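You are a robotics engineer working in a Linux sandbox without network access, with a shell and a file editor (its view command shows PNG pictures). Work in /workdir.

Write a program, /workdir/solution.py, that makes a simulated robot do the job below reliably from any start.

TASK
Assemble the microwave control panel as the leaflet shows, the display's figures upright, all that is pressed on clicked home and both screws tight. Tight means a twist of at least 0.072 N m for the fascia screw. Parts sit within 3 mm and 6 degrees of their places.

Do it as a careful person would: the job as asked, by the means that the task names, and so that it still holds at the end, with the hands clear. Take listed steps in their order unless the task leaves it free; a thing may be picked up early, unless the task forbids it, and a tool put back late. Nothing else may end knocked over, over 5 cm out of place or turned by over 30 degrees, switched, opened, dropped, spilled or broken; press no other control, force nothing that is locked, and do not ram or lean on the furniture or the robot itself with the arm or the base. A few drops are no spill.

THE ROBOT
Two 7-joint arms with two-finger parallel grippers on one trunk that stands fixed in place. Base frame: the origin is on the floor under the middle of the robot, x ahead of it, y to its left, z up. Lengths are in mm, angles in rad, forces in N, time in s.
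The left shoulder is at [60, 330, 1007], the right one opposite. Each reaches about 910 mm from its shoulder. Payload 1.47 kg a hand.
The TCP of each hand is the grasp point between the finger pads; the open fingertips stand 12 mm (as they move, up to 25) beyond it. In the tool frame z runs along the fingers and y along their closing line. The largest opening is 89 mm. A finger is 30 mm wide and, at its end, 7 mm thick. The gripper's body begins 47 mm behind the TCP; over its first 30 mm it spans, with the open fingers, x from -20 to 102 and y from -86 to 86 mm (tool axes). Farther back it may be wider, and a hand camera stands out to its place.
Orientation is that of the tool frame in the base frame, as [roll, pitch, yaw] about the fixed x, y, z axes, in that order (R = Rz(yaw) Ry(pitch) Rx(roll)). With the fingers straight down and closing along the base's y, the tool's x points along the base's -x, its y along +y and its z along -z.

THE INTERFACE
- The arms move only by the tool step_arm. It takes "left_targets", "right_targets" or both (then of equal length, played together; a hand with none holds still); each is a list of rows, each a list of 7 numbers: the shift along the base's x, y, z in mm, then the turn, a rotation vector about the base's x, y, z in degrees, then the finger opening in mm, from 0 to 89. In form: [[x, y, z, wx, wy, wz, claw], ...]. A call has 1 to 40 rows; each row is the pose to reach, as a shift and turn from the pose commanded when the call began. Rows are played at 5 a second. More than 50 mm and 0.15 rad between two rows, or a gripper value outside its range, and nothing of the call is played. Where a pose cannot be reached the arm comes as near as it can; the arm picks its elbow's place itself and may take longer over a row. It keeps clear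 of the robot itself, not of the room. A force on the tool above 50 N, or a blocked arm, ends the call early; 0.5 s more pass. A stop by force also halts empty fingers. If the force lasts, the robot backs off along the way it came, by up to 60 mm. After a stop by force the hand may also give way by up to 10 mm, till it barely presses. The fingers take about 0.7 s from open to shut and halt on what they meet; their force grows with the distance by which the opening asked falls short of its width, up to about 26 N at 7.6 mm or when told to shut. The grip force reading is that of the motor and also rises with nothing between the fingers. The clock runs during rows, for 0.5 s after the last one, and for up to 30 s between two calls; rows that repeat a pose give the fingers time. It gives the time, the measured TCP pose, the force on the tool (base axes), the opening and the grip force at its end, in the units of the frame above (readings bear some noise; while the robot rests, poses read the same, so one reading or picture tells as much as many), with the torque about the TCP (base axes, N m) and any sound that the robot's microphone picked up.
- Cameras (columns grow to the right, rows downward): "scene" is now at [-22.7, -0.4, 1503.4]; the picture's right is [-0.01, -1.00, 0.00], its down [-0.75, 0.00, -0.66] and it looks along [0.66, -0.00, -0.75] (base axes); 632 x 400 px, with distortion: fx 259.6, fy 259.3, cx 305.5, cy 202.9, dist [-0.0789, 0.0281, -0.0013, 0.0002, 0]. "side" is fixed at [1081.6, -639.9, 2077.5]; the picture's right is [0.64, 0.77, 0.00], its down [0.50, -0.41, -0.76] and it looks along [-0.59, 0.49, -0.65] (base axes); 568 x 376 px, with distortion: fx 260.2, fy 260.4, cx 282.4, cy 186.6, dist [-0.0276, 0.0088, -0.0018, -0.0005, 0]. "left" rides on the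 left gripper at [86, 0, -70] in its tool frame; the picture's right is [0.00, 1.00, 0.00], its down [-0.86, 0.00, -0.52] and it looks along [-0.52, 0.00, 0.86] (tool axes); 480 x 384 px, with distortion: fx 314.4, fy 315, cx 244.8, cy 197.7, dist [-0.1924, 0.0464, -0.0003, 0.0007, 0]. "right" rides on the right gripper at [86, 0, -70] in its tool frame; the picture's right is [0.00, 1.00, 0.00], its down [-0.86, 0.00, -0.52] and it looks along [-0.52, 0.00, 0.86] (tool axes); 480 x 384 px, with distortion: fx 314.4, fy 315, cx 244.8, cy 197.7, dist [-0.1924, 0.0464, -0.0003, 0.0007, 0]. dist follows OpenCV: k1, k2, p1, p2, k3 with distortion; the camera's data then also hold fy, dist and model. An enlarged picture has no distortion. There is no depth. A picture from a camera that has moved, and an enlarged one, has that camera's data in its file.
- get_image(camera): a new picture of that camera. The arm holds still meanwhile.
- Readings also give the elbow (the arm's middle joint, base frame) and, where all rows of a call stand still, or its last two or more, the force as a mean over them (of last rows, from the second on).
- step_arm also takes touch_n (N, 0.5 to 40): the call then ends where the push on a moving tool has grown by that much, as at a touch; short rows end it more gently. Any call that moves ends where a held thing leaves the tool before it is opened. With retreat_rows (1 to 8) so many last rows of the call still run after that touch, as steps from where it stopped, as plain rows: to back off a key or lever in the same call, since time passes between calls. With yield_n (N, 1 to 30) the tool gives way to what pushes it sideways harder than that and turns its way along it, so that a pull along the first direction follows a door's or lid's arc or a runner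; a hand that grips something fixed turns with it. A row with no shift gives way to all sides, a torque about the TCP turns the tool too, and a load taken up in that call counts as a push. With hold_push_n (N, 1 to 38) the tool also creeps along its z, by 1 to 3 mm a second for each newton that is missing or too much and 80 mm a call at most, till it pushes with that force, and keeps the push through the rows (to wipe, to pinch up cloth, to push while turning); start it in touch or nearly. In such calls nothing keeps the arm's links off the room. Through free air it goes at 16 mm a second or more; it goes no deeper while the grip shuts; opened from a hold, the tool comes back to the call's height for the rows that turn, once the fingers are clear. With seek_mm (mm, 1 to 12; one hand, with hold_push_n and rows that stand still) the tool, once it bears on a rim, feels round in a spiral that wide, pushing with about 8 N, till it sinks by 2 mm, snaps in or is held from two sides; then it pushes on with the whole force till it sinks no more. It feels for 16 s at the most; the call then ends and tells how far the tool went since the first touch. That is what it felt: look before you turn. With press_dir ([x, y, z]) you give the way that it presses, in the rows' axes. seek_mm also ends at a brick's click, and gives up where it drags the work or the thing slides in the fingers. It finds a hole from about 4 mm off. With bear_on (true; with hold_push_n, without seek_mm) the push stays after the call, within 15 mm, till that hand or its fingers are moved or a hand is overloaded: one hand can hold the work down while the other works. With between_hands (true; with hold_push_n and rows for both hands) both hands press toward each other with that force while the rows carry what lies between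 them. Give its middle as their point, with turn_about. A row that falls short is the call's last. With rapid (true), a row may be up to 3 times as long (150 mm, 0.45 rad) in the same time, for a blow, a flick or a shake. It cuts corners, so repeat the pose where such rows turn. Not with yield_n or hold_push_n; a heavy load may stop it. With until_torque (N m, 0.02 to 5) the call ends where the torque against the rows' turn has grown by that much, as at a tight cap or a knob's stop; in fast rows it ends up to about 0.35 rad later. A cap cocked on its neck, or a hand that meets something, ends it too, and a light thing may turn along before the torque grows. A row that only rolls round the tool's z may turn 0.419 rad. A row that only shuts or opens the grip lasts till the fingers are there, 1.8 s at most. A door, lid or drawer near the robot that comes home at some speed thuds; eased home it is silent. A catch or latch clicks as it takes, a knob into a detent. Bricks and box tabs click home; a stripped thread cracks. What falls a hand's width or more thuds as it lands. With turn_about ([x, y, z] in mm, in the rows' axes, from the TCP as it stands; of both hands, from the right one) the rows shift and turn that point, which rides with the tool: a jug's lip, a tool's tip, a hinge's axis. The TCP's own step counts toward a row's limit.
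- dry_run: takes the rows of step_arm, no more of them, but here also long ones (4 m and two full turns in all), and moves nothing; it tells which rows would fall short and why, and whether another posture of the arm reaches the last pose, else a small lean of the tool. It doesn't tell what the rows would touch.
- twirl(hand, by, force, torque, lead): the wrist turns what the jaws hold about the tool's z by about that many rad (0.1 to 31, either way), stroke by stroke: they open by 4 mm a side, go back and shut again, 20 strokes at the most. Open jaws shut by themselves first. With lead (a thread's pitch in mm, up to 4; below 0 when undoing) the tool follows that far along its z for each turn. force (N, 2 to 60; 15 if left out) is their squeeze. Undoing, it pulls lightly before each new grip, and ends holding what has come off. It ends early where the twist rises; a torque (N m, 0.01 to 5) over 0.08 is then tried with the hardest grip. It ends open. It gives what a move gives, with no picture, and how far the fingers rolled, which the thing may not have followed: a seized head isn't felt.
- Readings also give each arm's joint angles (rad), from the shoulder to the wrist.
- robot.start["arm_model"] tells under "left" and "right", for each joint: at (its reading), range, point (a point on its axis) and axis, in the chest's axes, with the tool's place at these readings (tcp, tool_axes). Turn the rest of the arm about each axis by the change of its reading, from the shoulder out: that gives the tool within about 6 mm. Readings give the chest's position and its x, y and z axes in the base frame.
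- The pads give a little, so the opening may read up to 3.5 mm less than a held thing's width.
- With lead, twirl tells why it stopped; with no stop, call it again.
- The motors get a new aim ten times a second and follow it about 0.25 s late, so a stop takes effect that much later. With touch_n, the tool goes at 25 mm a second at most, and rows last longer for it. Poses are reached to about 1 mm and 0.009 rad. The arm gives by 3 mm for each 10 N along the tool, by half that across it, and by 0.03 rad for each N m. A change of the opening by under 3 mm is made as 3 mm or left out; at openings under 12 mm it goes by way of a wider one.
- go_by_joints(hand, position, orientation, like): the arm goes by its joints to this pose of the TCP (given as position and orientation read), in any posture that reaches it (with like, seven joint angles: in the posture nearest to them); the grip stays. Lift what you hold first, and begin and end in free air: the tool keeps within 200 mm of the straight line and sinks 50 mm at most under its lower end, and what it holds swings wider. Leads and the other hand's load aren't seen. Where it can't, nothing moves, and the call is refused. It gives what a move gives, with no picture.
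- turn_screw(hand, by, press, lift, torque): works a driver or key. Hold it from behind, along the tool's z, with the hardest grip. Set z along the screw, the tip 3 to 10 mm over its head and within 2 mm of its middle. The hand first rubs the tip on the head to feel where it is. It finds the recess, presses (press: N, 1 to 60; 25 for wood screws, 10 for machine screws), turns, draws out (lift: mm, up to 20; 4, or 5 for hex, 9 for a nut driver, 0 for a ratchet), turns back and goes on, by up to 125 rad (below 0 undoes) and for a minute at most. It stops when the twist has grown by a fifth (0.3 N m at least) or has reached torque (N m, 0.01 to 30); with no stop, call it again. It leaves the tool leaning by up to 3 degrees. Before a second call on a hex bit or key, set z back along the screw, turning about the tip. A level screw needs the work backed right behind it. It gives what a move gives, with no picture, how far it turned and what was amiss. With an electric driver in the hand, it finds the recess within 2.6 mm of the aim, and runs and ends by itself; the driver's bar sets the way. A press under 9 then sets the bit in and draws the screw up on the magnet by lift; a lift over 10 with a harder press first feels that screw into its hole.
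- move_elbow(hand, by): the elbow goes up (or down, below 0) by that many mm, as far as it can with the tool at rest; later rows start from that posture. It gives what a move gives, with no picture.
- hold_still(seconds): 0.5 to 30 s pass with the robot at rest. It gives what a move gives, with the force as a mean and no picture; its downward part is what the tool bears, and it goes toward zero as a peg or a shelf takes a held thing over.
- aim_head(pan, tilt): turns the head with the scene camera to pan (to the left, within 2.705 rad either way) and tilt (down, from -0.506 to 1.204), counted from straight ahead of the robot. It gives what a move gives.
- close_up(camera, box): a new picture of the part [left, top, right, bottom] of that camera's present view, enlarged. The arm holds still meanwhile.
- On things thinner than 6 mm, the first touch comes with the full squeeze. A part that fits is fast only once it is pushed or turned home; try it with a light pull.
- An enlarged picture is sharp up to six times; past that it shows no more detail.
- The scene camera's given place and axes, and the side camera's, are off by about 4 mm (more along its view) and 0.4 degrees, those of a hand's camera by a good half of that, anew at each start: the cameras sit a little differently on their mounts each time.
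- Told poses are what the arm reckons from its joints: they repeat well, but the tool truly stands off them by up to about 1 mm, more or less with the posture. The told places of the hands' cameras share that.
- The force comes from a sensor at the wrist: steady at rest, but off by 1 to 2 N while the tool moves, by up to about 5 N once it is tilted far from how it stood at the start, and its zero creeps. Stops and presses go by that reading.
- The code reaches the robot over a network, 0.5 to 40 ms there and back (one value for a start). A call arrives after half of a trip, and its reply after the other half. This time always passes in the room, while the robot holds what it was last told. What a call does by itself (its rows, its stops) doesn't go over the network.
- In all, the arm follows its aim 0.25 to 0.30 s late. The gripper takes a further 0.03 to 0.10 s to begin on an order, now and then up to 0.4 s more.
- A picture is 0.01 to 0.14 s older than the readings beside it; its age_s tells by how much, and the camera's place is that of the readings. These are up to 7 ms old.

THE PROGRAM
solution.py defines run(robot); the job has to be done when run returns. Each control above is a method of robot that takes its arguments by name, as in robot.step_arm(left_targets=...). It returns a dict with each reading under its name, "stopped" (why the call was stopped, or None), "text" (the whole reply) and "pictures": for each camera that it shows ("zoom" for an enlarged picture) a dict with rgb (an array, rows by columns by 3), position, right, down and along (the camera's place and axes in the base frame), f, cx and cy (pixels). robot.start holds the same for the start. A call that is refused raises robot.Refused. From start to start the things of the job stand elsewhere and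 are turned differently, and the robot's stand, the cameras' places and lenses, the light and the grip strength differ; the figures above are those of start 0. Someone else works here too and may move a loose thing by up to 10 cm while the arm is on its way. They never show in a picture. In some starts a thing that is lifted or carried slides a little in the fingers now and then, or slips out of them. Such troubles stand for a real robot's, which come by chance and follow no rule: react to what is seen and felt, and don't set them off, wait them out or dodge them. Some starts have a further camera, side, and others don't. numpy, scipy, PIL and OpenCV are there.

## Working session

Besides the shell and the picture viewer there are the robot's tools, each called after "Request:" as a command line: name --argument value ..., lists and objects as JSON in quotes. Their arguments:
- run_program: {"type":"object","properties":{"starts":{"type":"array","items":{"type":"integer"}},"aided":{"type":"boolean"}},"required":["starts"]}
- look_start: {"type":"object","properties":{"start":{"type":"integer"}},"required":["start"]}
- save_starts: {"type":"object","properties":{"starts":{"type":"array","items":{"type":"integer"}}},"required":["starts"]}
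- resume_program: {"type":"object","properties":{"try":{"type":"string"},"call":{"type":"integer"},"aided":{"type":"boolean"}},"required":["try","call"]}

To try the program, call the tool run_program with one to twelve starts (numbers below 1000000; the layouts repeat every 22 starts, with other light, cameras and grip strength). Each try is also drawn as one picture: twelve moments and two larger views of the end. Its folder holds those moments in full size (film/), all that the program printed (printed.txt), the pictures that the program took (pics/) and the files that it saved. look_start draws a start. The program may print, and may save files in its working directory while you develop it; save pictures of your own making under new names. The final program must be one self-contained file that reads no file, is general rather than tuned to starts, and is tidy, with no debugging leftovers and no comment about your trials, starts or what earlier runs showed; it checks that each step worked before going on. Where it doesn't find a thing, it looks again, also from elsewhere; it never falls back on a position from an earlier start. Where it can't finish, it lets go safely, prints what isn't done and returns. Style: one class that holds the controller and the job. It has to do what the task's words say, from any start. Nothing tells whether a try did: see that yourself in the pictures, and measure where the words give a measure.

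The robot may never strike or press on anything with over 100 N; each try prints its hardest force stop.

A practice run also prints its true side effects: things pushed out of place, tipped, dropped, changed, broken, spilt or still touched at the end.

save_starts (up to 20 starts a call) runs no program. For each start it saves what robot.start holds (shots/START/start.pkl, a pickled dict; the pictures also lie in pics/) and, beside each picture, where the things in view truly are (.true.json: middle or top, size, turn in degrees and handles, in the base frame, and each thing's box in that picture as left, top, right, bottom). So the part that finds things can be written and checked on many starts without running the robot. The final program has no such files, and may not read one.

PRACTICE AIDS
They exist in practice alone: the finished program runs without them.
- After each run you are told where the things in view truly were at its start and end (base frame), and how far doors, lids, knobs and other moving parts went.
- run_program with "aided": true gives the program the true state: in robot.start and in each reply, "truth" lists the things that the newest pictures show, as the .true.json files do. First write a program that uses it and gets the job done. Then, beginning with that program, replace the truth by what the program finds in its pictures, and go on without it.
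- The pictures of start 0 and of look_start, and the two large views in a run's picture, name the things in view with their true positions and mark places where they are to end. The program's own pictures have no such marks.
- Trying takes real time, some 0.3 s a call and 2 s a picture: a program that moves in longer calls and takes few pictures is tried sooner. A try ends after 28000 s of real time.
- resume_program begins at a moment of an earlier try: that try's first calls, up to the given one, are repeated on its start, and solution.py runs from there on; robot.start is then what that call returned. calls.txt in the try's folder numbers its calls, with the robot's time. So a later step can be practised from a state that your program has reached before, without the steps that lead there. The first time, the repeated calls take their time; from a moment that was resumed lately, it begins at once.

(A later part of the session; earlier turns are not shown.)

Request:
run_program --starts '[22,23,26,27,28,29,30,31,32]' --aided true

```text
start 22: the program ran to its end; ended at 1169 s after 771 calls; force stops 0; side effects: none; picture: runs/052_start22/film.png
truly, at the start (base frame, mm): panel housing middle [608.0, 13.0, 759.0], turned -72.0 degrees; panel circuit board middle [741.0, 29.0, 768.0], turned -89.0 degrees; panel fascia middle [818.0, 6.0, 755.0], turned -93.0 degrees; display module middle [625.0, 312.0, 751.0], turned -60.0 degrees; plug-in relay middle [672.0, 218.0, 748.0], turned -90.0 degrees; plug-in relay middle [593.0, 395.0, 748.0], turned -120.0 degrees; buzzer middle [641.0, 413.0, 747.0], turned -75.0 degrees; blue panel button middle [744.0, -180.0, 746.0], turned -92.0 degrees; yellow panel button middle [567.0,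 -229.0, 746.0], turned -113.0 degrees; white panel button middle [641.0, -315.0, 746.0], turned -109.0 degrees; red panel button middle [698.0, -195.0, 746.0], turned -86.0 degrees; green panel button middle [557.0, -271.0, 746.0], turned -89.0 degrees; panel knob middle [688.0, 324.0, 748.0], turned -73.0 degrees; panel knob middle [762.0, 415.0, 748.0], turned -73.0 degrees; fascia screw middle [720.0, -250.0, 757.0], turned -116.0 degrees; fascia screw middle [705.0, -282.0, 757.0], turned -116.0 degrees
truly, at the end (base frame, mm): panel housing middle [608.0, 15.0, 759.0], turned -71.0 degrees; panel circuit board middle [608.0, 15.0, 774.0], turned -71.0 degrees; panel fascia middle [608.0, 16.0, 767.0], turned -72.0 degrees; display module middle [585.0, 82.0, 769.0], turned -71.0 degrees; plug-in relay middle [640.0, -45.0, 767.0], turned -71.0 degrees; plug-in relay middle [628.0, -9.0, 767.0], turned -71.0 degrees; buzzer middle [652.0, -78.0, 765.0], turned -57.0 degrees; blue panel button middle [592.0, 25.0, 789.0], turned -71.0 degrees; white panel button middle [609.0, -24.0, 789.0], turned -35.0 degrees; red panel button middle [617.0, -49.0, 789.0], turned -8.0 degrees; panel knob middle [568.0, 135.0, 792.0], turned -100.0 degrees; panel knob middle [648.0, -104.0, 792.0], turned -114.0 degrees; fascia screw middle [659.0, -135.0, 777.0], turned -132.0 degrees; fascia screw block middle [712.0, -266.0, 748.0], turned -116.0 degrees
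Try 1 to lay the board in failed: the board does not sit right in the fingers.
Try 1 to click a relay home failed: the relay did not click.
Try 2 to click a relay home failed: the relay did not click.
Try 1 to set button 3 on failed: the fingers did not get the white button.
The panel is assembled.

start 23: the program ran to its end; ended at 1063 s after 675 calls; force stops 0; side effects: none; picture: runs/052_start23/film.png
truly, at the start (base frame, mm): panel housing middle [643.0, 70.0, 759.0], turned -85.0 degrees; panel circuit board middle [740.0, 50.0, 768.0], turned -90.0 degrees; panel fascia middle [822.0, 78.0, 755.0], turned -94.0 degrees; display module middle [610.0, 300.0, 751.0], turned -63.0 degrees; plug-in relay middle [678.0, 282.0, 748.0], turned -82.0 degrees; plug-in relay middle [628.0, 366.0, 748.0], turned -71.0 degrees; buzzer middle [603.0, 447.0, 747.0], turned -50.0 degrees; blue panel button middle [741.0, -251.0, 746.0], turned -63.0 degrees; yellow panel button middle [564.0, -164.0, 746.0], turned -86.0 degrees; white panel button middle [602.0, -272.0, 746.0], turned -88.0 degrees; red panel button middle [707.0, -153.0, 746.0], turned -95.0 degrees; green panel button middle [719.0, -193.0, 746.0], turned -88.0 degrees; panel knob middle [719.0, 332.0, 748.0], turned -116.0 degrees; panel knob middle [774.0, 387.0, 748.0], turned -104.0 degrees; fascia screw middle [777.0, -156.0, 757.0], turned -98.0 degrees; fascia screw middle [772.0, -192.0, 757.0], turned -98.0 degrees
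truly, at the end (base frame, mm): panel housing middle [643.0, 70.0, 759.0], turned -85.0 degrees; panel circuit board middle [643.0, 71.0, 774.0], turned -85.0 degrees; panel fascia middle [643.0, 71.0, 767.0], turned -85.0 degrees; display module middle [637.0, 140.0, 769.0], turned -84.0 degrees; plug-in relay middle [660.0, 4.0, 767.0], turned -85.0 degrees; plug-in relay middle [657.0, 42.0, 767.0], turned -84.0 degrees; buzzer middle [664.0, -31.0, 765.0], turned -47.0 degrees; blue panel button middle [630.0, 84.0, 789.0], turned -28.0 degrees; yellow panel button middle [632.0, 58.0, 789.0], turned -110.0 degrees; white panel button middle [635.0, 32.0, 789.0], turned -7.0 degrees; red panel button middle [637.0, 6.0, 789.0], turned -29.0 degrees; green panel button middle [639.0, -20.0, 789.0], turned -23.0 degrees; panel knob middle [632.0, 196.0, 792.0], turned -111.0 degrees; panel knob middle [655.0, -55.0, 792.0], turned -143.0 degrees; fascia screw middle [658.0, -87.0, 777.0], turned -114.0 degrees; fascia screw middle [629.0, 228.0, 777.0], turned -87.0 degrees
The panel is assembled.

start 26: the program ran to its end; ended at 1082 s after 702 calls; force stops 0; side effects: none; picture: runs/052_start26/film.png
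truly, at the start (base frame, mm): panel housing middle [598.0, 49.0, 759.0], turned -85.0 degrees; panel circuit board middle [707.0, 88.0, 768.0], turned -91.0 degrees; panel fascia middle [830.0, 46.0, 755.0], turned -89.0 degrees; display module middle [606.0, 310.0, 751.0], turned -68.0 degrees; plug-in relay middle [680.0, 269.0, 748.0], turned -100.0 degrees; plug-in relay middle [787.0, 247.0, 748.0], turned -101.0 degrees; buzzer middle [725.0, 401.0, 747.0], turned -118.0 degrees; blue panel button middle [756.0, -140.0, 746.0], turned -100.0 degrees; yellow panel button middle [524.0, -90.0, 746.0], turned -91.0 degrees; white panel button middle [618.0, -206.0, 746.0], turned -123.0 degrees; red panel button middle [622.0, -162.0, 746.0], turned -118.0 degrees; green panel button middle [565.0, -277.0, 746.0], turned -99.0 degrees; panel knob middle [901.0, 199.0, 748.0], turned -100.0 degrees; panel knob middle [646.0, 376.0, 748.0], turned -67.0 degrees; fascia screw middle [730.0, -211.0, 757.0], turned -103.0 degrees; fascia screw middle [722.0, -246.0, 757.0], turned -103.0 degrees
truly, at the end (base frame, mm): panel housing middle [598.0, 51.0, 759.0], turned -86.0 degrees; panel circuit board middle [598.0, 51.0, 774.0], turned -86.0 degrees; panel fascia middle [598.0, 51.0, 767.0], turned -86.0 degrees; display module middle [592.0, 121.0, 769.0], turned -85.0 degrees; plug-in relay middle [611.0, 22.0, 767.0], turned -86.0 degrees; plug-in relay middle [614.0, -16.0, 767.0], turned -85.0 degrees; buzzer middle [618.0, -51.0, 765.0], turned -99.0 degrees; blue panel button middle [585.0, 64.0, 789.0], turned -81.0 degrees; panel knob middle [607.0, -75.0, 792.0], turned -126.0 degrees; panel knob middle [588.0, 177.0, 792.0], turned -63.0 degrees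; fascia screw middle [610.0, -107.0, 777.0], turned -116.0 degrees; purple screwdriver middle [777.0, -382.0, 755.0], turned -14.0 degrees
Try 1 to set a relay on failed: the fingers did not get the relay.
Try 2 to set a relay on failed: it is not where it was seen.
The panel is assembled.

start 27: the program ran to its end; ended at 1087 s after 708 calls; force stops 0; side effects: none; picture: runs/052_start27/film.png
truly, at the start (base frame, mm): panel housing middle [614.0, 76.0, 759.0], turned -87.0 degrees; panel circuit board middle [725.0, 112.0, 768.0], turned -82.0 degrees; panel fascia middle [837.0, -9.0, 755.0], turned -98.0 degrees; display module middle [533.0, 242.0, 751.0], turned -95.0 degrees; plug-in relay middle [636.0, 287.0, 748.0], turned -105.0 degrees; plug-in relay middle [653.0, 326.0, 748.0], turned -110.0 degrees; buzzer middle [577.0, 407.0, 747.0], turned -82.0 degrees; blue panel button middle [557.0, -155.0, 746.0], turned -123.0 degrees; yellow panel button middle [684.0, -124.0, 746.0], turned -107.0 degrees; white panel button middle [591.0, -192.0, 746.0], turned -94.0 degrees; red panel button middle [741.0, -154.0, 746.0], turned -105.0 degrees; green panel button middle [688.0, -285.0, 746.0], turned -101.0 degrees; panel knob middle [879.0, 241.0, 748.0], turned -117.0 degrees; panel knob middle [808.0, 254.0, 748.0], turned -118.0 degrees; fascia screw middle [747.0, -237.0, 757.0], turned -82.0 degrees; fascia screw middle [752.0, -273.0, 757.0], turned -82.0 degrees
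truly, at the end (base frame, mm): panel housing middle [613.0, 76.0, 759.0], turned -88.0 degrees; panel circuit board middle [613.0, 76.0, 774.0], turned -88.0 degrees; panel fascia middle [613.0, 77.0, 767.0], turned -88.0 degrees; display module middle [610.0, 146.0, 770.0], turned -88.0 degrees; plug-in relay middle [625.0, 46.0, 767.0], turned -87.0 degrees; plug-in relay middle [627.0, 8.0, 767.0], turned -88.0 degrees; buzzer middle [629.0, -27.0, 765.0], turned -79.0 degrees; blue panel button middle [600.0, 89.0, 789.0], turned -105.0 degrees; yellow panel button middle [601.0, 63.0, 789.0], turned -44.0 degrees; white panel button middle [602.0, 37.0, 789.0], turned -33.0 degrees; red panel button middle [604.0, 11.0, 789.0], turned -42.0 degrees; green panel button middle [605.0, -15.0, 789.0], turned -23.0 degrees; panel knob middle [618.0, -50.0, 792.0], turned -145.0 degrees; panel knob middle [607.0, 202.0, 792.0], turned -116.0 degrees; fascia screw middle [620.0, -82.0, 777.0], turned -103.0 degrees; purple screwdriver middle [794.0, -352.0, 755.0], turned -1.0 degrees
Try 1 to set a relay on failed: the fingers did not get the relay.
The panel is assembled.

start 28: the program ran to its end; ended at 1040 s after 677 calls; force stops 0; side effects: none; picture: runs/052_start28/film.png
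truly, at the start (base frame, mm): panel housing middle [622.0, 50.0, 759.0], turned -97.0 degrees; panel circuit board middle [734.0, 24.0, 768.0], turned -89.0 degrees; panel fascia middle [826.0, 84.0, 755.0], turned -94.0 degrees; display module middle [724.0, 222.0, 751.0], turned -53.0 degrees; plug-in relay middle [610.0, 330.0, 748.0], turned -55.0 degrees; plug-in relay middle [570.0, 342.0, 748.0], turned -88.0 degrees; buzzer middle [632.0, 418.0, 747.0], turned -112.0 degrees; blue panel button middle [565.0, -187.0, 746.0], turned -58.0 degrees; yellow panel button middle [522.0, -214.0, 746.0], turned -67.0 degrees; white panel button middle [712.0, -180.0, 746.0], turned -79.0 degrees; red panel button middle [658.0, -189.0, 746.0], turned -65.0 degrees; green panel button middle [614.0, -209.0, 746.0], turned -99.0 degrees; panel knob middle [683.0, 353.0, 748.0], turned -95.0 degrees; panel knob middle [730.0, 409.0, 748.0], turned -81.0 degrees; fascia screw middle [735.0, -222.0, 757.0], turned -92.0 degrees; fascia screw middle [734.0, -258.0, 757.0], turned -92.0 degrees
truly, at the end (base frame, mm): panel housing middle [621.0, 51.0, 759.0], turned -97.0 degrees; panel circuit board middle [620.0, 51.0, 774.0], turned -97.0 degrees; panel fascia middle [620.0, 51.0, 767.0], turned -97.0 degrees; display module middle [629.0, 120.0, 769.0], turned -97.0 degrees; plug-in relay middle [623.0, -18.0, 767.0], turned -97.0 degrees; plug-in relay middle [628.0, 20.0, 767.0], turned -97.0 degrees; buzzer middle [619.0, -53.0, 765.0], turned -120.0 degrees; blue panel button middle [610.0, 66.0, 789.0], turned -36.0 degrees; white panel button middle [604.0, 15.0, 789.0], turned 35.0 degrees; red panel button middle [600.0, -11.0, 789.0], turned -13.0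 degrees; green panel button middle [597.0, -37.0, 789.0], turned -46.0 degrees; panel knob middle [636.0, 176.0, 792.0], turned -102.0 degrees; panel knob middle [605.0, -74.0, 792.0], turned -133.0 degrees; fascia screw middle [601.0, -106.0, 777.0], turned -113.0 degrees; fascia screw middle [640.0, 208.0, 777.0], turned -111.0 degrees; purple screwdriver middle [759.0, -376.0, 755.0], turned 0.0 degrees
The panel is assembled.

start 29: the program ran to its end; ended at 1087 s after 681 calls; force stops 0; side effects: none; picture: runs/052_start29/film.png
truly, at the start (base frame, mm): panel housing middle [605.0, 15.0, 759.0], turned -73.0 degrees; panel circuit board middle [733.0, 64.0, 768.0], turned -89.0 degrees; panel fascia middle [811.0, 82.0, 755.0], turned -89.0 degrees; display module middle [572.0, 291.0, 751.0], turned -70.0 degrees; plug-in relay middle [666.0, 222.0, 748.0], turned -72.0 degrees; blue panel button middle [660.0, -249.0, 746.0], turned -98.0 degrees; white panel button middle [744.0, -258.0, 746.0], turned -93.0 degrees; panel knob middle [734.0, 270.0, 748.0], turned -61.0 degrees; panel knob middle [763.0, 343.0, 748.0], turned -103.0 degrees; failed gear motor middle [690.0, -870.0, 749.0], turned -20.0 degrees
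truly, at the end (base frame, mm): panel housing middle [600.0, 15.0, 759.0], turned -74.0 degrees; panel circuit board middle [599.0, 16.0, 774.0], turned -74.0 degrees; panel fascia middle [599.0, 16.0, 767.0], turned -74.0 degrees; display module middle [580.0, 83.0, 769.0], turned -74.0 degrees; plug-in relay middle [629.0, -47.0, 767.0], turned -74.0 degrees; red panel button middle [606.0, -49.0, 789.0], turned -28.0 degrees; green panel button middle [613.0, -74.0, 789.0], turned 22.0 degrees; panel knob middle [565.0, 137.0, 792.0], turned -90.0 degrees; panel knob middle [634.0, -105.0, 792.0], turned -147.0 degrees; fascia screw middle [643.0, -136.0, 777.0], turned -104.0 degrees
The panel is assembled.

start 30: the program ran to its end; ended at 1031 s after 663 calls; force stops 0; side effects: none; picture: runs/052_start30/film.png
truly, at the start (base frame, mm): panel housing middle [599.0, 63.0, 759.0], turned -103.0 degrees; panel circuit board middle [737.0, 35.0, 768.0], turned -88.0 degrees; panel fascia middle [815.0, 54.0, 755.0], turned -93.0 degrees; display module middle [560.0, 318.0, 751.0], turned -79.0 degrees; plug-in relay middle [747.0, 209.0, 748.0], turned -71.0 degrees; plug-in relay middle [607.0, 306.0, 748.0], turned -98.0 degrees; buzzer middle [783.0, 357.0, 747.0], turned -119.0 degrees; blue panel button middle [654.0, -146.0, 746.0], turned -129.0 degrees; yellow panel button middle [545.0, -166.0, 746.0], turned -122.0 degrees; white panel button middle [592.0, -280.0, 746.0], turned -92.0 degrees; red panel button middle [641.0, -217.0, 746.0], turned -86.0 degrees; green panel button middle [548.0, -207.0, 746.0], turned -112.0 degrees; panel knob middle [819.0, 289.0, 748.0], turned -97.0 degrees; panel knob middle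 [718.0, 330.0, 748.0], turned -83.0 degrees; fascia screw middle [708.0, -196.0, 757.0], turned -62.0 degrees
truly, at the end (base frame, mm): panel housing middle [599.0, 64.0, 759.0], turned -103.0 degrees; panel circuit board middle [599.0, 64.0, 774.0], turned -103.0 degrees; panel fascia middle [599.0, 64.0, 767.0], turned -103.0 degrees; display module middle [615.0, 132.0, 769.0], turned -103.0 degrees; plug-in relay middle [594.0, -5.0, 767.0], turned -103.0 degrees; plug-in relay middle [603.0, 32.0, 767.0], turned -103.0 degrees; buzzer middle [587.0, -39.0, 765.0], turned -117.0 degrees; blue panel button middle [590.0, 80.0, 789.0], turned -113.0 degrees; yellow panel button middle [584.0, 55.0, 789.0], turned -77.0 degrees; white panel button middle [578.0, 30.0, 789.0], turned -31.0 degrees; red panel button middle [572.0, 4.0, 789.0], turned -40.0 degrees; green panel button middle [566.0, -21.0, 789.0], turned -65.0 degrees; panel knob middle [570.0, -59.0, 792.0], turned -140.0 degrees; panel knob middle [628.0, 187.0, 792.0], turned -95.0 degrees; fascia screw middle [563.0, -90.0, 777.0], turned -72.0 degrees; purple screwdriver middle [636.0, -366.0, 755.0], turned 1.0 degrees
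The panel is assembled.

start 31: the program ran to its end; ended at 1047 s after 676 calls; force stops 0; side effects: none; picture: runs/052_start31/film.png
truly, at the start (base frame, mm): panel housing middle [625.0, 23.0, 759.0], turned -90.0 degrees; panel circuit board middle [709.0, 21.0, 768.0], turned -92.0 degrees; panel fascia middle [830.0, -18.0, 755.0], turned -86.0 degrees; display module middle [606.0, 277.0, 751.0], turned -60.0 degrees; plug-in relay middle [664.0, 228.0, 748.0], turned -105.0 degrees; plug-in relay middle [662.0, 270.0, 748.0], turned -119.0 degrees; buzzer middle [759.0, 299.0, 747.0], turned -64.0 degrees; blue panel button middle [775.0, -258.0, 746.0], turned -65.0 degrees; yellow panel button middle [544.0, -120.0, 746.0], turned -75.0 degrees; white panel button middle [566.0, -325.0, 746.0], turned -116.0 degrees; red panel button middle [569.0, -198.0, 746.0], turned -124.0 degrees; green panel button middle [574.0, -254.0, 746.0], turned -86.0 degrees; panel knob middle [741.0, 229.0, 748.0], turned -89.0 degrees; panel knob middle [815.0, 295.0, 748.0], turned -65.0 degrees; fascia screw middle [718.0, -224.0, 757.0], turned -91.0 degrees; fascia screw middle [718.0, -260.0, 757.0], turned -91.0 degrees
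truly, at the end (base frame, mm): panel housing middle [625.0, 24.0, 759.0], turned -90.0 degrees; panel circuit board middle [624.0, 24.0, 774.0], turned -90.0 degrees; panel fascia middle [624.0, 23.0, 767.0], turned -90.0 degrees; display module middle [624.0, 94.0, 770.0], turned -90.0 degrees; plug-in relay middle [635.0, -44.0, 767.0], turned -90.0 degrees; plug-in relay middle [635.0, -6.0, 767.0], turned -90.0 degrees; buzzer middle [636.0, -79.0, 765.0], turned -34.0 degrees; blue panel button middle [612.0, 38.0, 789.0], turned -35.0 degrees; yellow panel button middle [612.0, 12.0, 789.0], turned -107.0 degrees; white panel button middle [612.0, -14.0, 789.0], turned -45.0 degrees; red panel button middle [612.0, -40.0, 789.0], turned -65.0 degrees; green panel button middle [612.0, -66.0, 789.0], turned -26.0 degrees; panel knob middle [625.0, 150.0, 792.0], turned -77.0 degrees; panel knob middle [624.0, -102.0, 792.0], turned -110.0 degrees; fascia screw middle [625.0, -134.0, 777.0], turned -116.0 degrees; fascia screw block middle [718.0, -242.0, 748.0], turned -91.0 degrees
The panel is assembled.

start 32: the program ran to its end; ended at 1060 s after 682 calls; force stops 0; side effects: none; picture: runs/052_start32/film.png
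truly, at the start (base frame, mm): panel housing middle [624.0, 23.0, 759.0], turned -81.0 degrees; panel circuit board middle [739.0, 65.0, 768.0], turned -88.0 degrees; panel fascia middle [817.0, 25.0, 755.0], turned -88.0 degrees; display module middle [644.0, 341.0, 751.0], turned -80.0 degrees; plug-in relay middle [588.0, 310.0, 748.0], turned -68.0 degrees; plug-in relay middle [715.0, 359.0, 748.0], turned -61.0 degrees; buzzer middle [614.0, 408.0, 747.0], turned -99.0 degrees; blue panel button middle [667.0, -275.0, 746.0], turned -79.0 degrees; white panel button middle [569.0, -203.0, 746.0], turned -79.0 degrees; red panel button middle [653.0, -217.0, 746.0], turned -108.0 degrees; panel knob middle [837.0, 250.0, 748.0], turned -60.0 degrees; panel knob middle [774.0, 307.0, 748.0], turned -128.0 degrees; fascia screw middle [750.0, -222.0, 757.0], turned -69.0 degrees; failed gear motor middle [690.0, -870.0, 749.0], turned -20.0 degrees; purple screwdriver middle [763.0, -385.0, 755.0], turned 11.0 degrees
truly, at the end (base frame, mm): panel housing middle [625.0, 23.0, 759.0], turned -81.0 degrees; panel circuit board middle [624.0, 23.0, 774.0], turned -81.0 degrees; panel fascia middle [625.0, 23.0, 767.0], turned -81.0 degrees; display module middle [614.0, 93.0, 769.0], turned -82.0 degrees; plug-in relay middle [640.0, -5.0, 767.0], turned -82.0 degrees; plug-in relay middle [646.0, -42.0, 767.0], turned -81.0 degrees; buzzer middle [652.0, -77.0, 765.0], turned -90.0 degrees; white panel button middle [618.0, -16.0, 789.0], turned -30.0 degrees; red panel button middle [622.0, -42.0, 789.0], turned -39.0 degrees; green panel button middle [626.0, -67.0, 789.0], turned 3.0 degrees; panel knob middle [643.0, -101.0, 792.0], turned -96.0 degrees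; panel knob middle [606.0, 148.0, 792.0], turned -166.0 degrees; fascia screw middle [649.0, -133.0, 777.0], turned -116.0 degrees; purple screwdriver middle [763.0, -385.0, 755.0], turned 11.0 degrees
The panel is assembled.
```

```bash
cd /workdir; cp src/main.py src/main_v3.py; dev/sm.sh runs/052_start22 runs/052_start26 runs/052_start27
```

```text
== runs/052_start22  768 1164.0 CHECKPOINT real 1644
resumed:
   0 find housing:
  33 lay board: l12 l.63 G27.6 m.70 STOP(step_arm stopped in row 1 (left hand): the held thing left the tool; the commanded po) l.74 m.19 FAIL(measure_held ('the board does not sit right in the fingers')) l12 l.62 G27.8 m.72 l.72 m.77 t8.7 p0.2
  85 display: f.74 ink1.32 l0 l.99 m.96 l.69 m.51 t10.4 SNAP p4.5
 111 buzzer: f.91 l8 l.97 m.93 l.68 m.88 t0.1 p-0.0 |top l.60 t0.0 h14 h20 SNAP p-1.4
 149 relay: f.96 l0 l.98 m.95 l.79 m.95 t1.8 p1.7 |top l.77 t0.8 h14 h20 SNAP p0.1
 187 relay: f.93 l0 l.98 m.94 TILT3 l.77 m.95 t0.6 p0.5 |top l.76 t12.8 h14 h20 h26 h32 h37 h37 STOP(step_arm stopped in row 8 (left hand): the arm was blocked (hand on something outside) p13.2 l.76 t13.1 h14 h20 h26 h32 h37 STOP(step_arm stopped in row 8 (left hand): the arm was blocked (hand on something outside) h37 p13.0 l.75 t12.4 h14 h20 SNAP p-1.0
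 268 fit fascia: l.86 l.88 l.75 l.83 a.92 a.61 a.89 a.68 sink 1.1
 321 left screw: f.82 r0 l.89 m.90 l.82 m.87 t5.7 p5.7 SEEK p-0.7
 350 right screw: f.89 r0 l.95 m.87 TILT3 l.84 m.84 TILT3 t0.2 p0.2
 375 tighten left screw: l.89 t0.2 .085!@-91 .085!@-91 .1275@-95 .1275@-98 .1275@-100
 455 tighten right screw: l.69 t0.7 .085!@-123 .085!@-123 .1275@-126 .1275@-130 .1275@-133
 535 read buttons' colours: r.80 bywrg
 539 button 1: f.85 r0 l.98 m.92 l.67 m.90 t1.5 SNAP p0.3
 563 button 2: f.84 r0 l.97 m.92 l.81 m.88 t4.8 SNAP p-1.0
 589 button 3: f.88 r0 l.58 f.96 r0 l.95 m.93 l.79 m.91 t5.1 p4.7 SEEK SNAP p-1.7
 640 button 4: f.62 r0 l.92 m.93 l.87 m.88 t0.6 SNAP p-0.6
 666 button 5: f.96 r0 l.96 m.93 l.88 m.86 t4.7 SNAP p-1.5
 692 knob 1: f.76 l0 l.91 m.88 l.81 m.91 t1.7 p1.5 |top l.71 t0.6 h14 h20 SNAP p-0.4
 730 knob 2: f.81 l8 l.88 m.91 l.81 m.95 t-0.8 p-0.9 |top l.78 t-0.8 h14 h20 SNAP p-1.9
== runs/052_start26  699 1076.5 CHECKPOINT real 1472
resumed:
   0 find housing:
  33 lay board: l0 l.66 G28.0 m.65 l.46 m.69 t1.7 p0.5
  58 display: f.86 ink1.22 l0 l.97 m.96 l.77 m.96 t6.9 SNAP p0.9
  84 buzzer: f.95 l0 l.97 m.91 l.68 m.94 t3.3 SNAP p-0.7
 110 relay: f.97 l0 l.98 m.95 l.79 m.95 t1.6 p1.4 |top l.75 t0.0 h14 h20 SNAP p-1.2
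 148 relay: f.52 NOPLAN l8 l.43 f.53 NOPLAN l8 l.26 f.36 f.95 l12 l.98 m.95 l.77 m.95 t0.7 p0.5 |top l.77 t-0.9 h14 h20 SNAP p-1.9
 224 fit fascia: l.84 l.96 l.67 l.79 a.96 a.58 a.90 a.61 sink 1.2
 277 left screw: f.85 r12 l.95 m.76 l.81 m.88 t5.3 p5.2 SEEK p-0.5
 306 right screw: f.82 r0 l.95 m.73 l.84 m.90 t-0.6 p-0.8
 331 tighten left screw: l.77 t-1.2 .085!@-153 .085!@-153 .1275@-157 .1275@-159 .1275@-161
 411 tighten right screw: l.78 t0.9 .085!@-109 .085!@-109 .1275@-112 .1275@-114 .1275@-116
 491 read buttons' colours: r.72 bywrg
 495 button 1: f.68 r4 l.96 m.92 l.65 m.88 t4.4 SNAP p-1.6
 519 button 2: f.88 r0 l.96 m.93 l.81 m.90 t5.3 SNAP p-1.3
 545 button 3: f.92 r0 l.91 m.93 l.93 m.93 t4.6 SNAP p-1.0
 571 button 4: f.67 r0 l.91 m.93 l.89 m.90 t4.7 SNAP p-0.9
 597 button 5: f.96 r0 l.84 m.90 l.89 m.87 t4.3 SNAP p-1.4
 623 knob 1: f.83 l0 l.91 m.90 l.76 m.88 t1.6 p1.3 |top l.71 t-0.4 h14 h20 SNAP p-1.7
 662 knob 2: f.84 l40 l.96 m.96 l.82 m.96 t-0.4 p-0.5 |top l.73 t-0.8 h14 SNAP p-2.2
== runs/052_start27  705 1081.5 CHECKPOINT real 1417
resumed:
   0 find housing:
  33 lay board: l0 l.67 G27.4 m.66 l.53 m.68 t11.0 p3.0
  58 display: f.72 ink1.34 l0 l.99 m.96 l.73 m.96 t7.5 SNAP p1.2
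  84 buzzer: f.93 l0 l.97 m.89 l.71 m.94 t3.2 p0.6 |top l.62 t-0.5 h14 SNAP p-1.5
 121 relay: f.95 l0 l.97 m.95 l.79 m.95 t1.3 p1.2 |top l.74 t0.8 h14 h20 SNAP p-0.4
 159 relay: f.86 l0 l.98 f.96 l0 l.98 m.95 l.76 m.95 t0.4 p0.3 |top l.73 t0.3 h14 h20 SNAP p-1.0
 216 fit fascia: l.80 l.80 l.78 l.79 a.93 a.66 a.89 a.70 sink 1.3
 269 left screw: f.98 r20 l.94 m.49 l.77 m.91 t5.6 p-0.4
 296 right screw: f.97 r0 l.97 m.70 l.77 m.91 t-1.1 p-1.1
 321 tighten left screw: l.77 t-0.7 .085!@-66 .085!@-66 .1275@-69 .1275@-71 .1275@-73
 401 tighten right screw: l.72 t0.3 .085!@-95 .085!@-95 .1275@-99 .1275@-101 .1275@-103
 481 read buttons' colours: r.72 bywrg
 485 button 1: f.75 l0 l.88 m.90 l.75 m.85 t1.3 SNAP p-0.1
 510 button 2: f.86 r0 l.89 m.90 l.71 m.91 t0.5 SNAP p-0.7
 536 button 3: f.96 r0 l.92 m.93 l.83 m.90 t5.1 SNAP p-1.8
 562 button 4: f.92 r0 l.98 m.93 l.83 m.88 t5.0 p0.0 |top l.83 t1.2 h14 SNAP p0.4
 599 button 5: f.96 r0 l.94 m.90 l.82 m.86 t5.0 p4.3 SNAP SEEK p-2.1
 628 knob 1: f.89 l8 l.89 m.84 l.63 m.87 t1.0 p0.9 |top l.78 t-0.2 h14 h20 SNAP p-1.3
 667 knob 2: f.90 l28 l.94 m.96 l.71 m.93 t0.6 p0.5 |top l.75 t0.5 h14 h20 SNAP p-0.7
```

```bash
cd /workdir && sed -n '/STEP 9 /,/STEP 10/p' runs/052_start27/log.txt | cut -c1-220 | head -16; echo; sed -n '/STEP 9 /,/STEP 10/p' runs/052_start26/log.txt | cut -c1-220 | head -30; echo; sed -n '/set button 3/,/click/p' runs/052_start22/log.txt | cut -c1-220 | head -16; echo;  sed -n '/STEP 2 /,/STEP 4/p' runs/052_start22/log.txt | cut -c1-220
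```

```text
 159  220.9 STEP 9 set a relay on
 164  225.7     m028 find q=0.86 [652.0 326.3 740.0]@-110.1 d [0.0 0.3 0.0 0.0 0.0 19.9]
 164  225.7   find relay [652.0 326.3 740.0]@-110.1 TRUE plug-in relay [653.0 326.0 748.0]@-110.0 tilt 0 z [740.0, 757.0]
 164  225.7   plan left tilt 0 grip [-0.0 0.0 28.0]@90.0 twist -20/32
 169  233.0     m029 locate q=0.98 [653.1 326.9 741.7]@-110.4 d [1.1 0.5 1.7 0.0 0.0 -0.4]
 171  236.8   grip 0.0 22.6
 180  244.6     m030 <genexpr> q=0.63 [612.6 76.9 740.1]@-87.0 d [-1.4 -1.1 0.1 0.0 0.0 1.0]
 180  244.6     m031 <genexpr> q=0.56 [613.0 76.5 740.1]@92.9 d [-1.0 -1.5 0.1 0.0 0.0 0.8]
 180  244.6   find housing [612.6 76.9 740.0]@-87.0 TRUE panel housing [614.0 76.0 759.0]@-87.0 tilt 0 z [740.0, 779.0]
 183  249.9     m032 find q=0.96 [680.2 422.6 740.0]@-101.3 d [0.2 0.6 0.0 0.0 0.0 -1.3]
 183  249.9   find relay [680.2 422.6 740.0]@-101.3 TRUE plug-in relay [682.0 422.0 748.0]@-101.0 tilt 0 z [740.0, 757.0]
 183  249.9   plan left tilt 0 grip [-0.0 0.0 28.0]@90.0 twist -20/33
 188  257.0     m033 locate q=0.98 [680.9 422.9 741.2]@-100.8 d [0.7 0.3 1.2 0.0 0.0 0.5]
 190  260.8   grip 20.1 28.0
 191  260.8     m034 measure_held q=0.95 [681.0 422.9 741.6]@-100.7 d [0.1 -0.0 0.4 -0.4 -2.2 0.1]
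 191  260.8   measure_held [681.0 422.9 741.6]@-100.7 tilt 2.2 TRUE plug-in relay [681.0 422.0 749.0]@-101.0 tilt 1 z [740.0, 758.0]

 148  208.9 STEP 9 set a relay on
 153  213.8     m027 find q=0.52 [788.9 250.1 740.0]@-12.1 d [2.9 2.1 0.0 0.0 0.0 -2.1]
 153  213.8   find relay [788.9 250.1 740.0]@-12.1 TRUE plug-in relay [787.0 247.0 748.0]@-101.0 tilt 0 z [740.0, 757.0]
 153  213.8   plan NONE
 153  213.8   plan left tilt 8 grip [-3.5 0.0 29.4]@-0.0 twist -6/-55
 158  221.9     m028 locate q=0.43 [783.3 251.4 740.2]@-11.5 d [-5.5 1.4 0.2 0.0 0.0 0.6]
 160  225.7   grip 20.0 27.6
 169  233.0     m029 <genexpr> q=0.76 [596.1 50.4 740.5]@-85.3 d [-1.9 0.4 0.5 0.0 0.0 0.1]
 169  233.0     m030 <genexpr> q=0.51 [596.2 50.1 740.5]@94.7 d [-1.8 0.1 0.5 0.0 0.0 0.1]
 169  233.0   find housing [596.1 50.4 740.0]@-85.3 TRUE panel housing [598.0 49.0 759.0]@-85.0 tilt 0 z [740.0, 779.0]
 172  238.3     m031 find q=0.53 [789.4 253.1 740.0]@-12.0 d [5.4 1.1 0.0 0.0 0.0 -2.0]
 172  238.3   find relay [789.4 253.1 740.0]@-12.0 TRUE plug-in relay [787.0 250.0 748.0]@-102.0 tilt 0 z [740.0, 757.0]
 172  238.3   plan NONE
 172  238.3   plan left tilt 8 grip [-3.5 0.0 29.4]@-0.0 twist -6/-53
 177  246.3     m032 locate q=0.26 [782.0 249.6 742.5]@-10.7 d [-7.4 -3.5 2.5 0.0 0.0 1.3]
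 185  252.2     m033 <genexpr> q=0.77 [596.0 50.4 740.0]@-85.3 d [-2.0 0.4 -0.0 0.0 0.0 0.1]
 185  252.2     m034 <genexpr> q=0.51 [596.0 50.1 739.9]@94.7 d [-2.0 0.1 -0.1 0.0 0.0 0.1]
 185  252.2   find housing [596.0 50.4 740.0]@-85.3 TRUE panel housing [598.0 49.0 759.0]@-85.0 tilt 0 z [740.0, 779.0]
 188  258.0     m035 find q=0.36 [826.4 327.0 740.0]@-6.3 d [4.4 -5.0 0.0 0.0 0.0 3.7]
 191  260.3     m036 find q=0.95 [822.1 331.1 740.0]@-100.3 d [0.1 1.1 0.0 0.0 0.0 -0.3]
 191  260.3   find relay [822.1 331.1 740.0]@-100.3 TRUE plug-in relay [825.0 330.0 748.0]@-100.0 tilt 0 z [740.0, 757.0]
 191  260.3   plan left tilt 12 grip [-0.0 -1.2 30.2]@90.0 twist -10/37
 196  267.6     m037 locate q=0.98 [824.1 330.4 741.0]@-101.0 d [2.0 -0.7 1.0 0.0 0.0 -0.7]
 198  271.2   grip 20.0 27.7
 199  271.2     m038 measure_held q=0.95 [824.1 330.3 740.9]@-100.9 d [0.0 -0.0 -0.1 -0.0 -0.3 0.0]
 199  271.2   measure_held [824.1 330.3 740.9]@-100.9 tilt 0.3 TRUE plug-in relay [825.0 330.0 749.0]@-101.0 tilt 0 z [740.0, 757.0]
 205  278.1     m039 locate q=0.77 [597.1 50.9 742.4]@-85.3 d [1.1 0.4 2.4 0.0 0.0 0.1]
 206  278.1     m040 measure_held q=0.95 [612.6 -16.9 804.6]@-85.3 d [0.1 0.0 -0.1 0.1 -0.5 0.1]
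 206  278.1   measure_held [612.6 -16.9 804.6]@-85.3 tilt 0.7 TRUE plug-in relay [612.0 -18.0 812.0]@-85.0 tilt 1 z [803.0, 820.0]
 208  283.3   lower err [-0.0 0.5 0.7 -0.2 -0.2 -0.1] F [0.3 0.1 0.5]

 589  914.9 STEP 21 set button 3 on
 594  919.4     m085 find q=0.88 [640.5 -315.1 740.0]@-90.0 d [-1.5 -1.1 0.0 0.0 0.0 0.0]
 594  919.4   find white button [640.5 -315.1 740.0]@-90.0 TRUE white panel button [641.0 -315.0 746.0]@-109.0 tilt 0 z [740.0, 752.0]
 594  919.4   plan right tilt 0 grip [-0.0 -0.0 27.9]@165.0 twist -1/65
 599  927.0     m086 locate q=0.58 [640.5 -314.5 740.0]@-90.0 d [-0.0 0.6 0.0 0.0 0.0 0.0]
 601  930.5   grip 0.0 22.7
 611  940.3     m087 <genexpr> q=0.60 [608.3 16.1 741.1]@-71.3 d [-1.7 -1.9 1.1 0.0 0.0 -1.3]
 611  940.3     m088 <genexpr> q=0.46 [608.4 15.6 742.1]@108.7 d [-1.6 -2.4 2.1 0.0 0.0 -1.2]
 611  940.3   find housing [608.3 16.1 740.0]@-71.3 TRUE panel housing [608.0 15.0 759.0]@-71.0 tilt 0 z [740.0, 779.0]
 616  949.2     m089 find q=0.96 [644.1 -262.2 740.0]@-90.0 d [-1.9 -0.2 0.0 0.0 0.0 0.0]
 616  949.2   find white button [644.1 -262.2 740.0]@-90.0 TRUE white panel button [644.0 -262.0 746.0]@-129.0 tilt 0 z [740.0, 752.0]
 616  949.2   plan right tilt 0 grip [-0.0 -0.0 27.9]@165.0 twist -7/65
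 621  956.5     m090 locate q=0.95 [643.2 -262.3 738.6]@-90.0 d [-0.8 -0.1 -1.4 0.0 0.0 0.0]
 623  960.1   grip 15.6 28.1
 624  960.1     m091 measure_held q=0.93 [642.4 -262.7 738.7]@-165.0 d [-0.9 -0.0 0.2 0.0 -1.2 -0.0]
 624  960.1   measure_held [642.4 -262.7 738.7]@-165.0 tilt 1.2 TRUE white panel button [644.0 -263.0 746.0]@-128.0 tilt 0 z [740.0, 752.0]

  33   47.4 STEP 2 lay the board in
  38   50.6     m005 <genexpr> q=0.73 [742.3 30.1 750.3]@-88.8 d [-3.7 -1.9 0.3 0.0 0.0 -1.3]
  38   50.6     m006 <genexpr> q=0.21 [742.6 27.8 746.9]@92.1 d [-3.4 -4.2 -3.1 0.0 0.0 -0.4]
  38   50.6   find board [742.3 30.1 750.0]@-88.8 TRUE panel circuit board [741.0 29.0 768.0]@-89.0 tilt 0 z [750.0, 785.0]
  38   50.6   plan left tilt 12 grip [-11.2 7.2 34.1]@90.0 twist 24/47
  43   59.2     m007 locate q=0.63 [741.5 29.3 750.6]@-88.8 d [-0.8 -0.8 0.6 0.0 0.0 0.0]
  45   63.1   grip 26.1 27.6
  46   63.1     m008 measure_held q=0.70 [741.1 29.4 751.0]@-88.6 d [-0.4 0.2 0.4 -0.3 0.2 0.2]
  46   63.1   measure_held [741.1 29.4 751.0]@-88.6 tilt 0.3 TRUE panel circuit board [741.0 28.0 768.0]@-89.0 tilt 0 z [750.0, 785.0]
  48   65.1       STOP step_arm stopped in row 1 (left hand): the held thing left the tool; the commanded pose is now the measured one
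  52   69.1     m009 locate q=0.74 [607.8 13.0 741.0]@-71.5 d [-0.1 -0.0 1.0 0.0 0.0 -0.0]
  53   69.1     m010 measure_held q=0.19 [607.8 12.5 804.1]@-71.3 d [-0.3 -0.3 -0.2 0.1 -0.4 0.2]
  53   69.1   FAIL measure_held RuntimeError('the board does not sit right in the fingers')
  61   74.6     m011 <genexpr> q=0.92 [607.7 13.3 740.5]@-71.4 d [-0.3 -0.7 0.5 0.0 0.0 1.2]
  61   74.6     m012 <genexpr> q=0.86 [607.7 13.3 740.6]@108.6 d [-0.3 -0.7 0.6 0.0 0.0 1.2]
  61   74.6   find housing [607.7 13.3 740.0]@-71.4 TRUE panel housing [608.0 13.0 759.0]@-72.0 tilt 0 z [740.0, 779.0]
  65   74.6     m013 <genexpr> q=0.72 [745.4 24.5 749.9]@-83.2 d [-2.6 -9.5 -0.1 0.0 0.0 1.3]
  65   74.6     m014 <genexpr> q=0.28 [744.5 23.8 751.6]@96.9 d [-3.5 -10.2 1.6 0.0 0.0 1.4]
  65   74.6   find board [745.4 24.5 750.0]@-83.2 TRUE panel circuit board [745.0 23.0 768.0]@-83.0 tilt 0 z [750.0, 785.0]
  65   74.6   plan left tilt 12 grip [-11.2 7.2 34.1]@90.0 twist 30/47
  70   85.0     m015 locate q=0.62 [744.4 24.0 750.1]@-83.2 d [-1.0 -0.6 0.1 0.0 0.0 -0.0]
  72   88.9   grip 26.1 27.8
  73   88.9     m016 measure_held q=0.72 [744.4 23.7 751.1]@-83.0 d [-0.1 0.2 1.0 -0.4 0.2 0.2]
  73   88.9   measure_held [744.4 23.7 751.1]@-83.0 tilt 0.4 TRUE panel circuit board [745.0 23.0 768.0]@-83.0 tilt 0 z [750.0, 785.0]
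  79   95.3     m017 locate q=0.72 [608.0 12.8 740.7]@-71.5 d [0.3 -0.5 0.7 0.0 0.0 -0.1]
  80   95.3     m018 measure_held q=0.77 [608.3 13.4 803.8]@-71.4 d [0.1 0.0 0.0 0.0 -0.2 0.0]
  80   95.3   measure_held [608.3 13.4 803.8]@-71.4 tilt 0.4 TRUE panel circuit board [609.0 12.0 821.0]@-72.0 tilt 0 z [802.0, 839.0]
  82   99.4   lower err [0.1 0.1 8.7 -0.0 0.1 0.1] F [-0.3 0.2 -0.8]
  83  101.9   push 4 err [-1.1 0.8 0.2 -0.3 0.0 0.1] F [0.5 0.9 2.3]
  85  104.7 CHECKPOINT real 105
  85  104.7 STEP 3 set a display on
  90  109.1     m019 find q=0.74 [626.3 311.9 740.0]@-60.2 d [0.3 -0.1 0.0 0.0 0.0 -0.2]
  90  109.1   is_upright 1.3235108
  90  109.1   find display [626.3 311.9 740.0]@-60.2 TRUE display module [625.0 312.0 751.0]@-60.0 tilt 0 z [740.0, 763.0]
  90  109.1   plan left tilt 0 grip [0.0 0.0 27.9]@-0.0 twist -58/-46
  95  115.8     m020 locate q=0.99 [625.6 312.1 741.1]@-60.2 d [-0.7 0.2 1.1 0.0 0.0 0.0]
  97  119.3   grip 24.2 27.9
  98  119.3     m021 measure_held q=0.96 [625.8 312.2 741.0]@-59.8 d [-0.0 0.0 -0.0 -0.0 -0.1 0.4]
  98  119.3   measure_held [625.8 312.2 741.0]@-59.8 tilt 0.1 TRUE display module [626.0 312.0 752.0]@-60.0 tilt 0 z [740.0, 763.0]
 104  126.6     m022 locate q=0.69 [607.2 13.4 739.9]@-71.4 d [-0.8 0.6 -0.7 0.0 0.0 0.2]
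 105  126.6     m023 measure_held q=0.51 [586.5 78.3 804.0]@-71.5 d [0.2 -0.4 -1.0 -0.6 -0.2 -0.1]
 105  126.6   measure_held [586.5 78.3 804.0]@-71.5 tilt 0.8 TRUE display module [586.0 79.0 811.0]@-71.0 tilt 0 z [799.0, 822.0]
 107  130.7   lower err [0.5 -0.6 10.4 -0.0 -0.0 -0.1] F [-0.2 -0.6 0.8]
 108  133.3       hold 16 [0.8 -0.3 12.9]
 108  133.3       HEARD snap
 109  135.8   push 16 err [0.7 -0.3 4.5 -0.3 0.1 -0.1] F [0.8 -0.3 2.7]
 111  138.3 CHECKPOINT real 147
 111  138.3 STEP 4 click a display home
```

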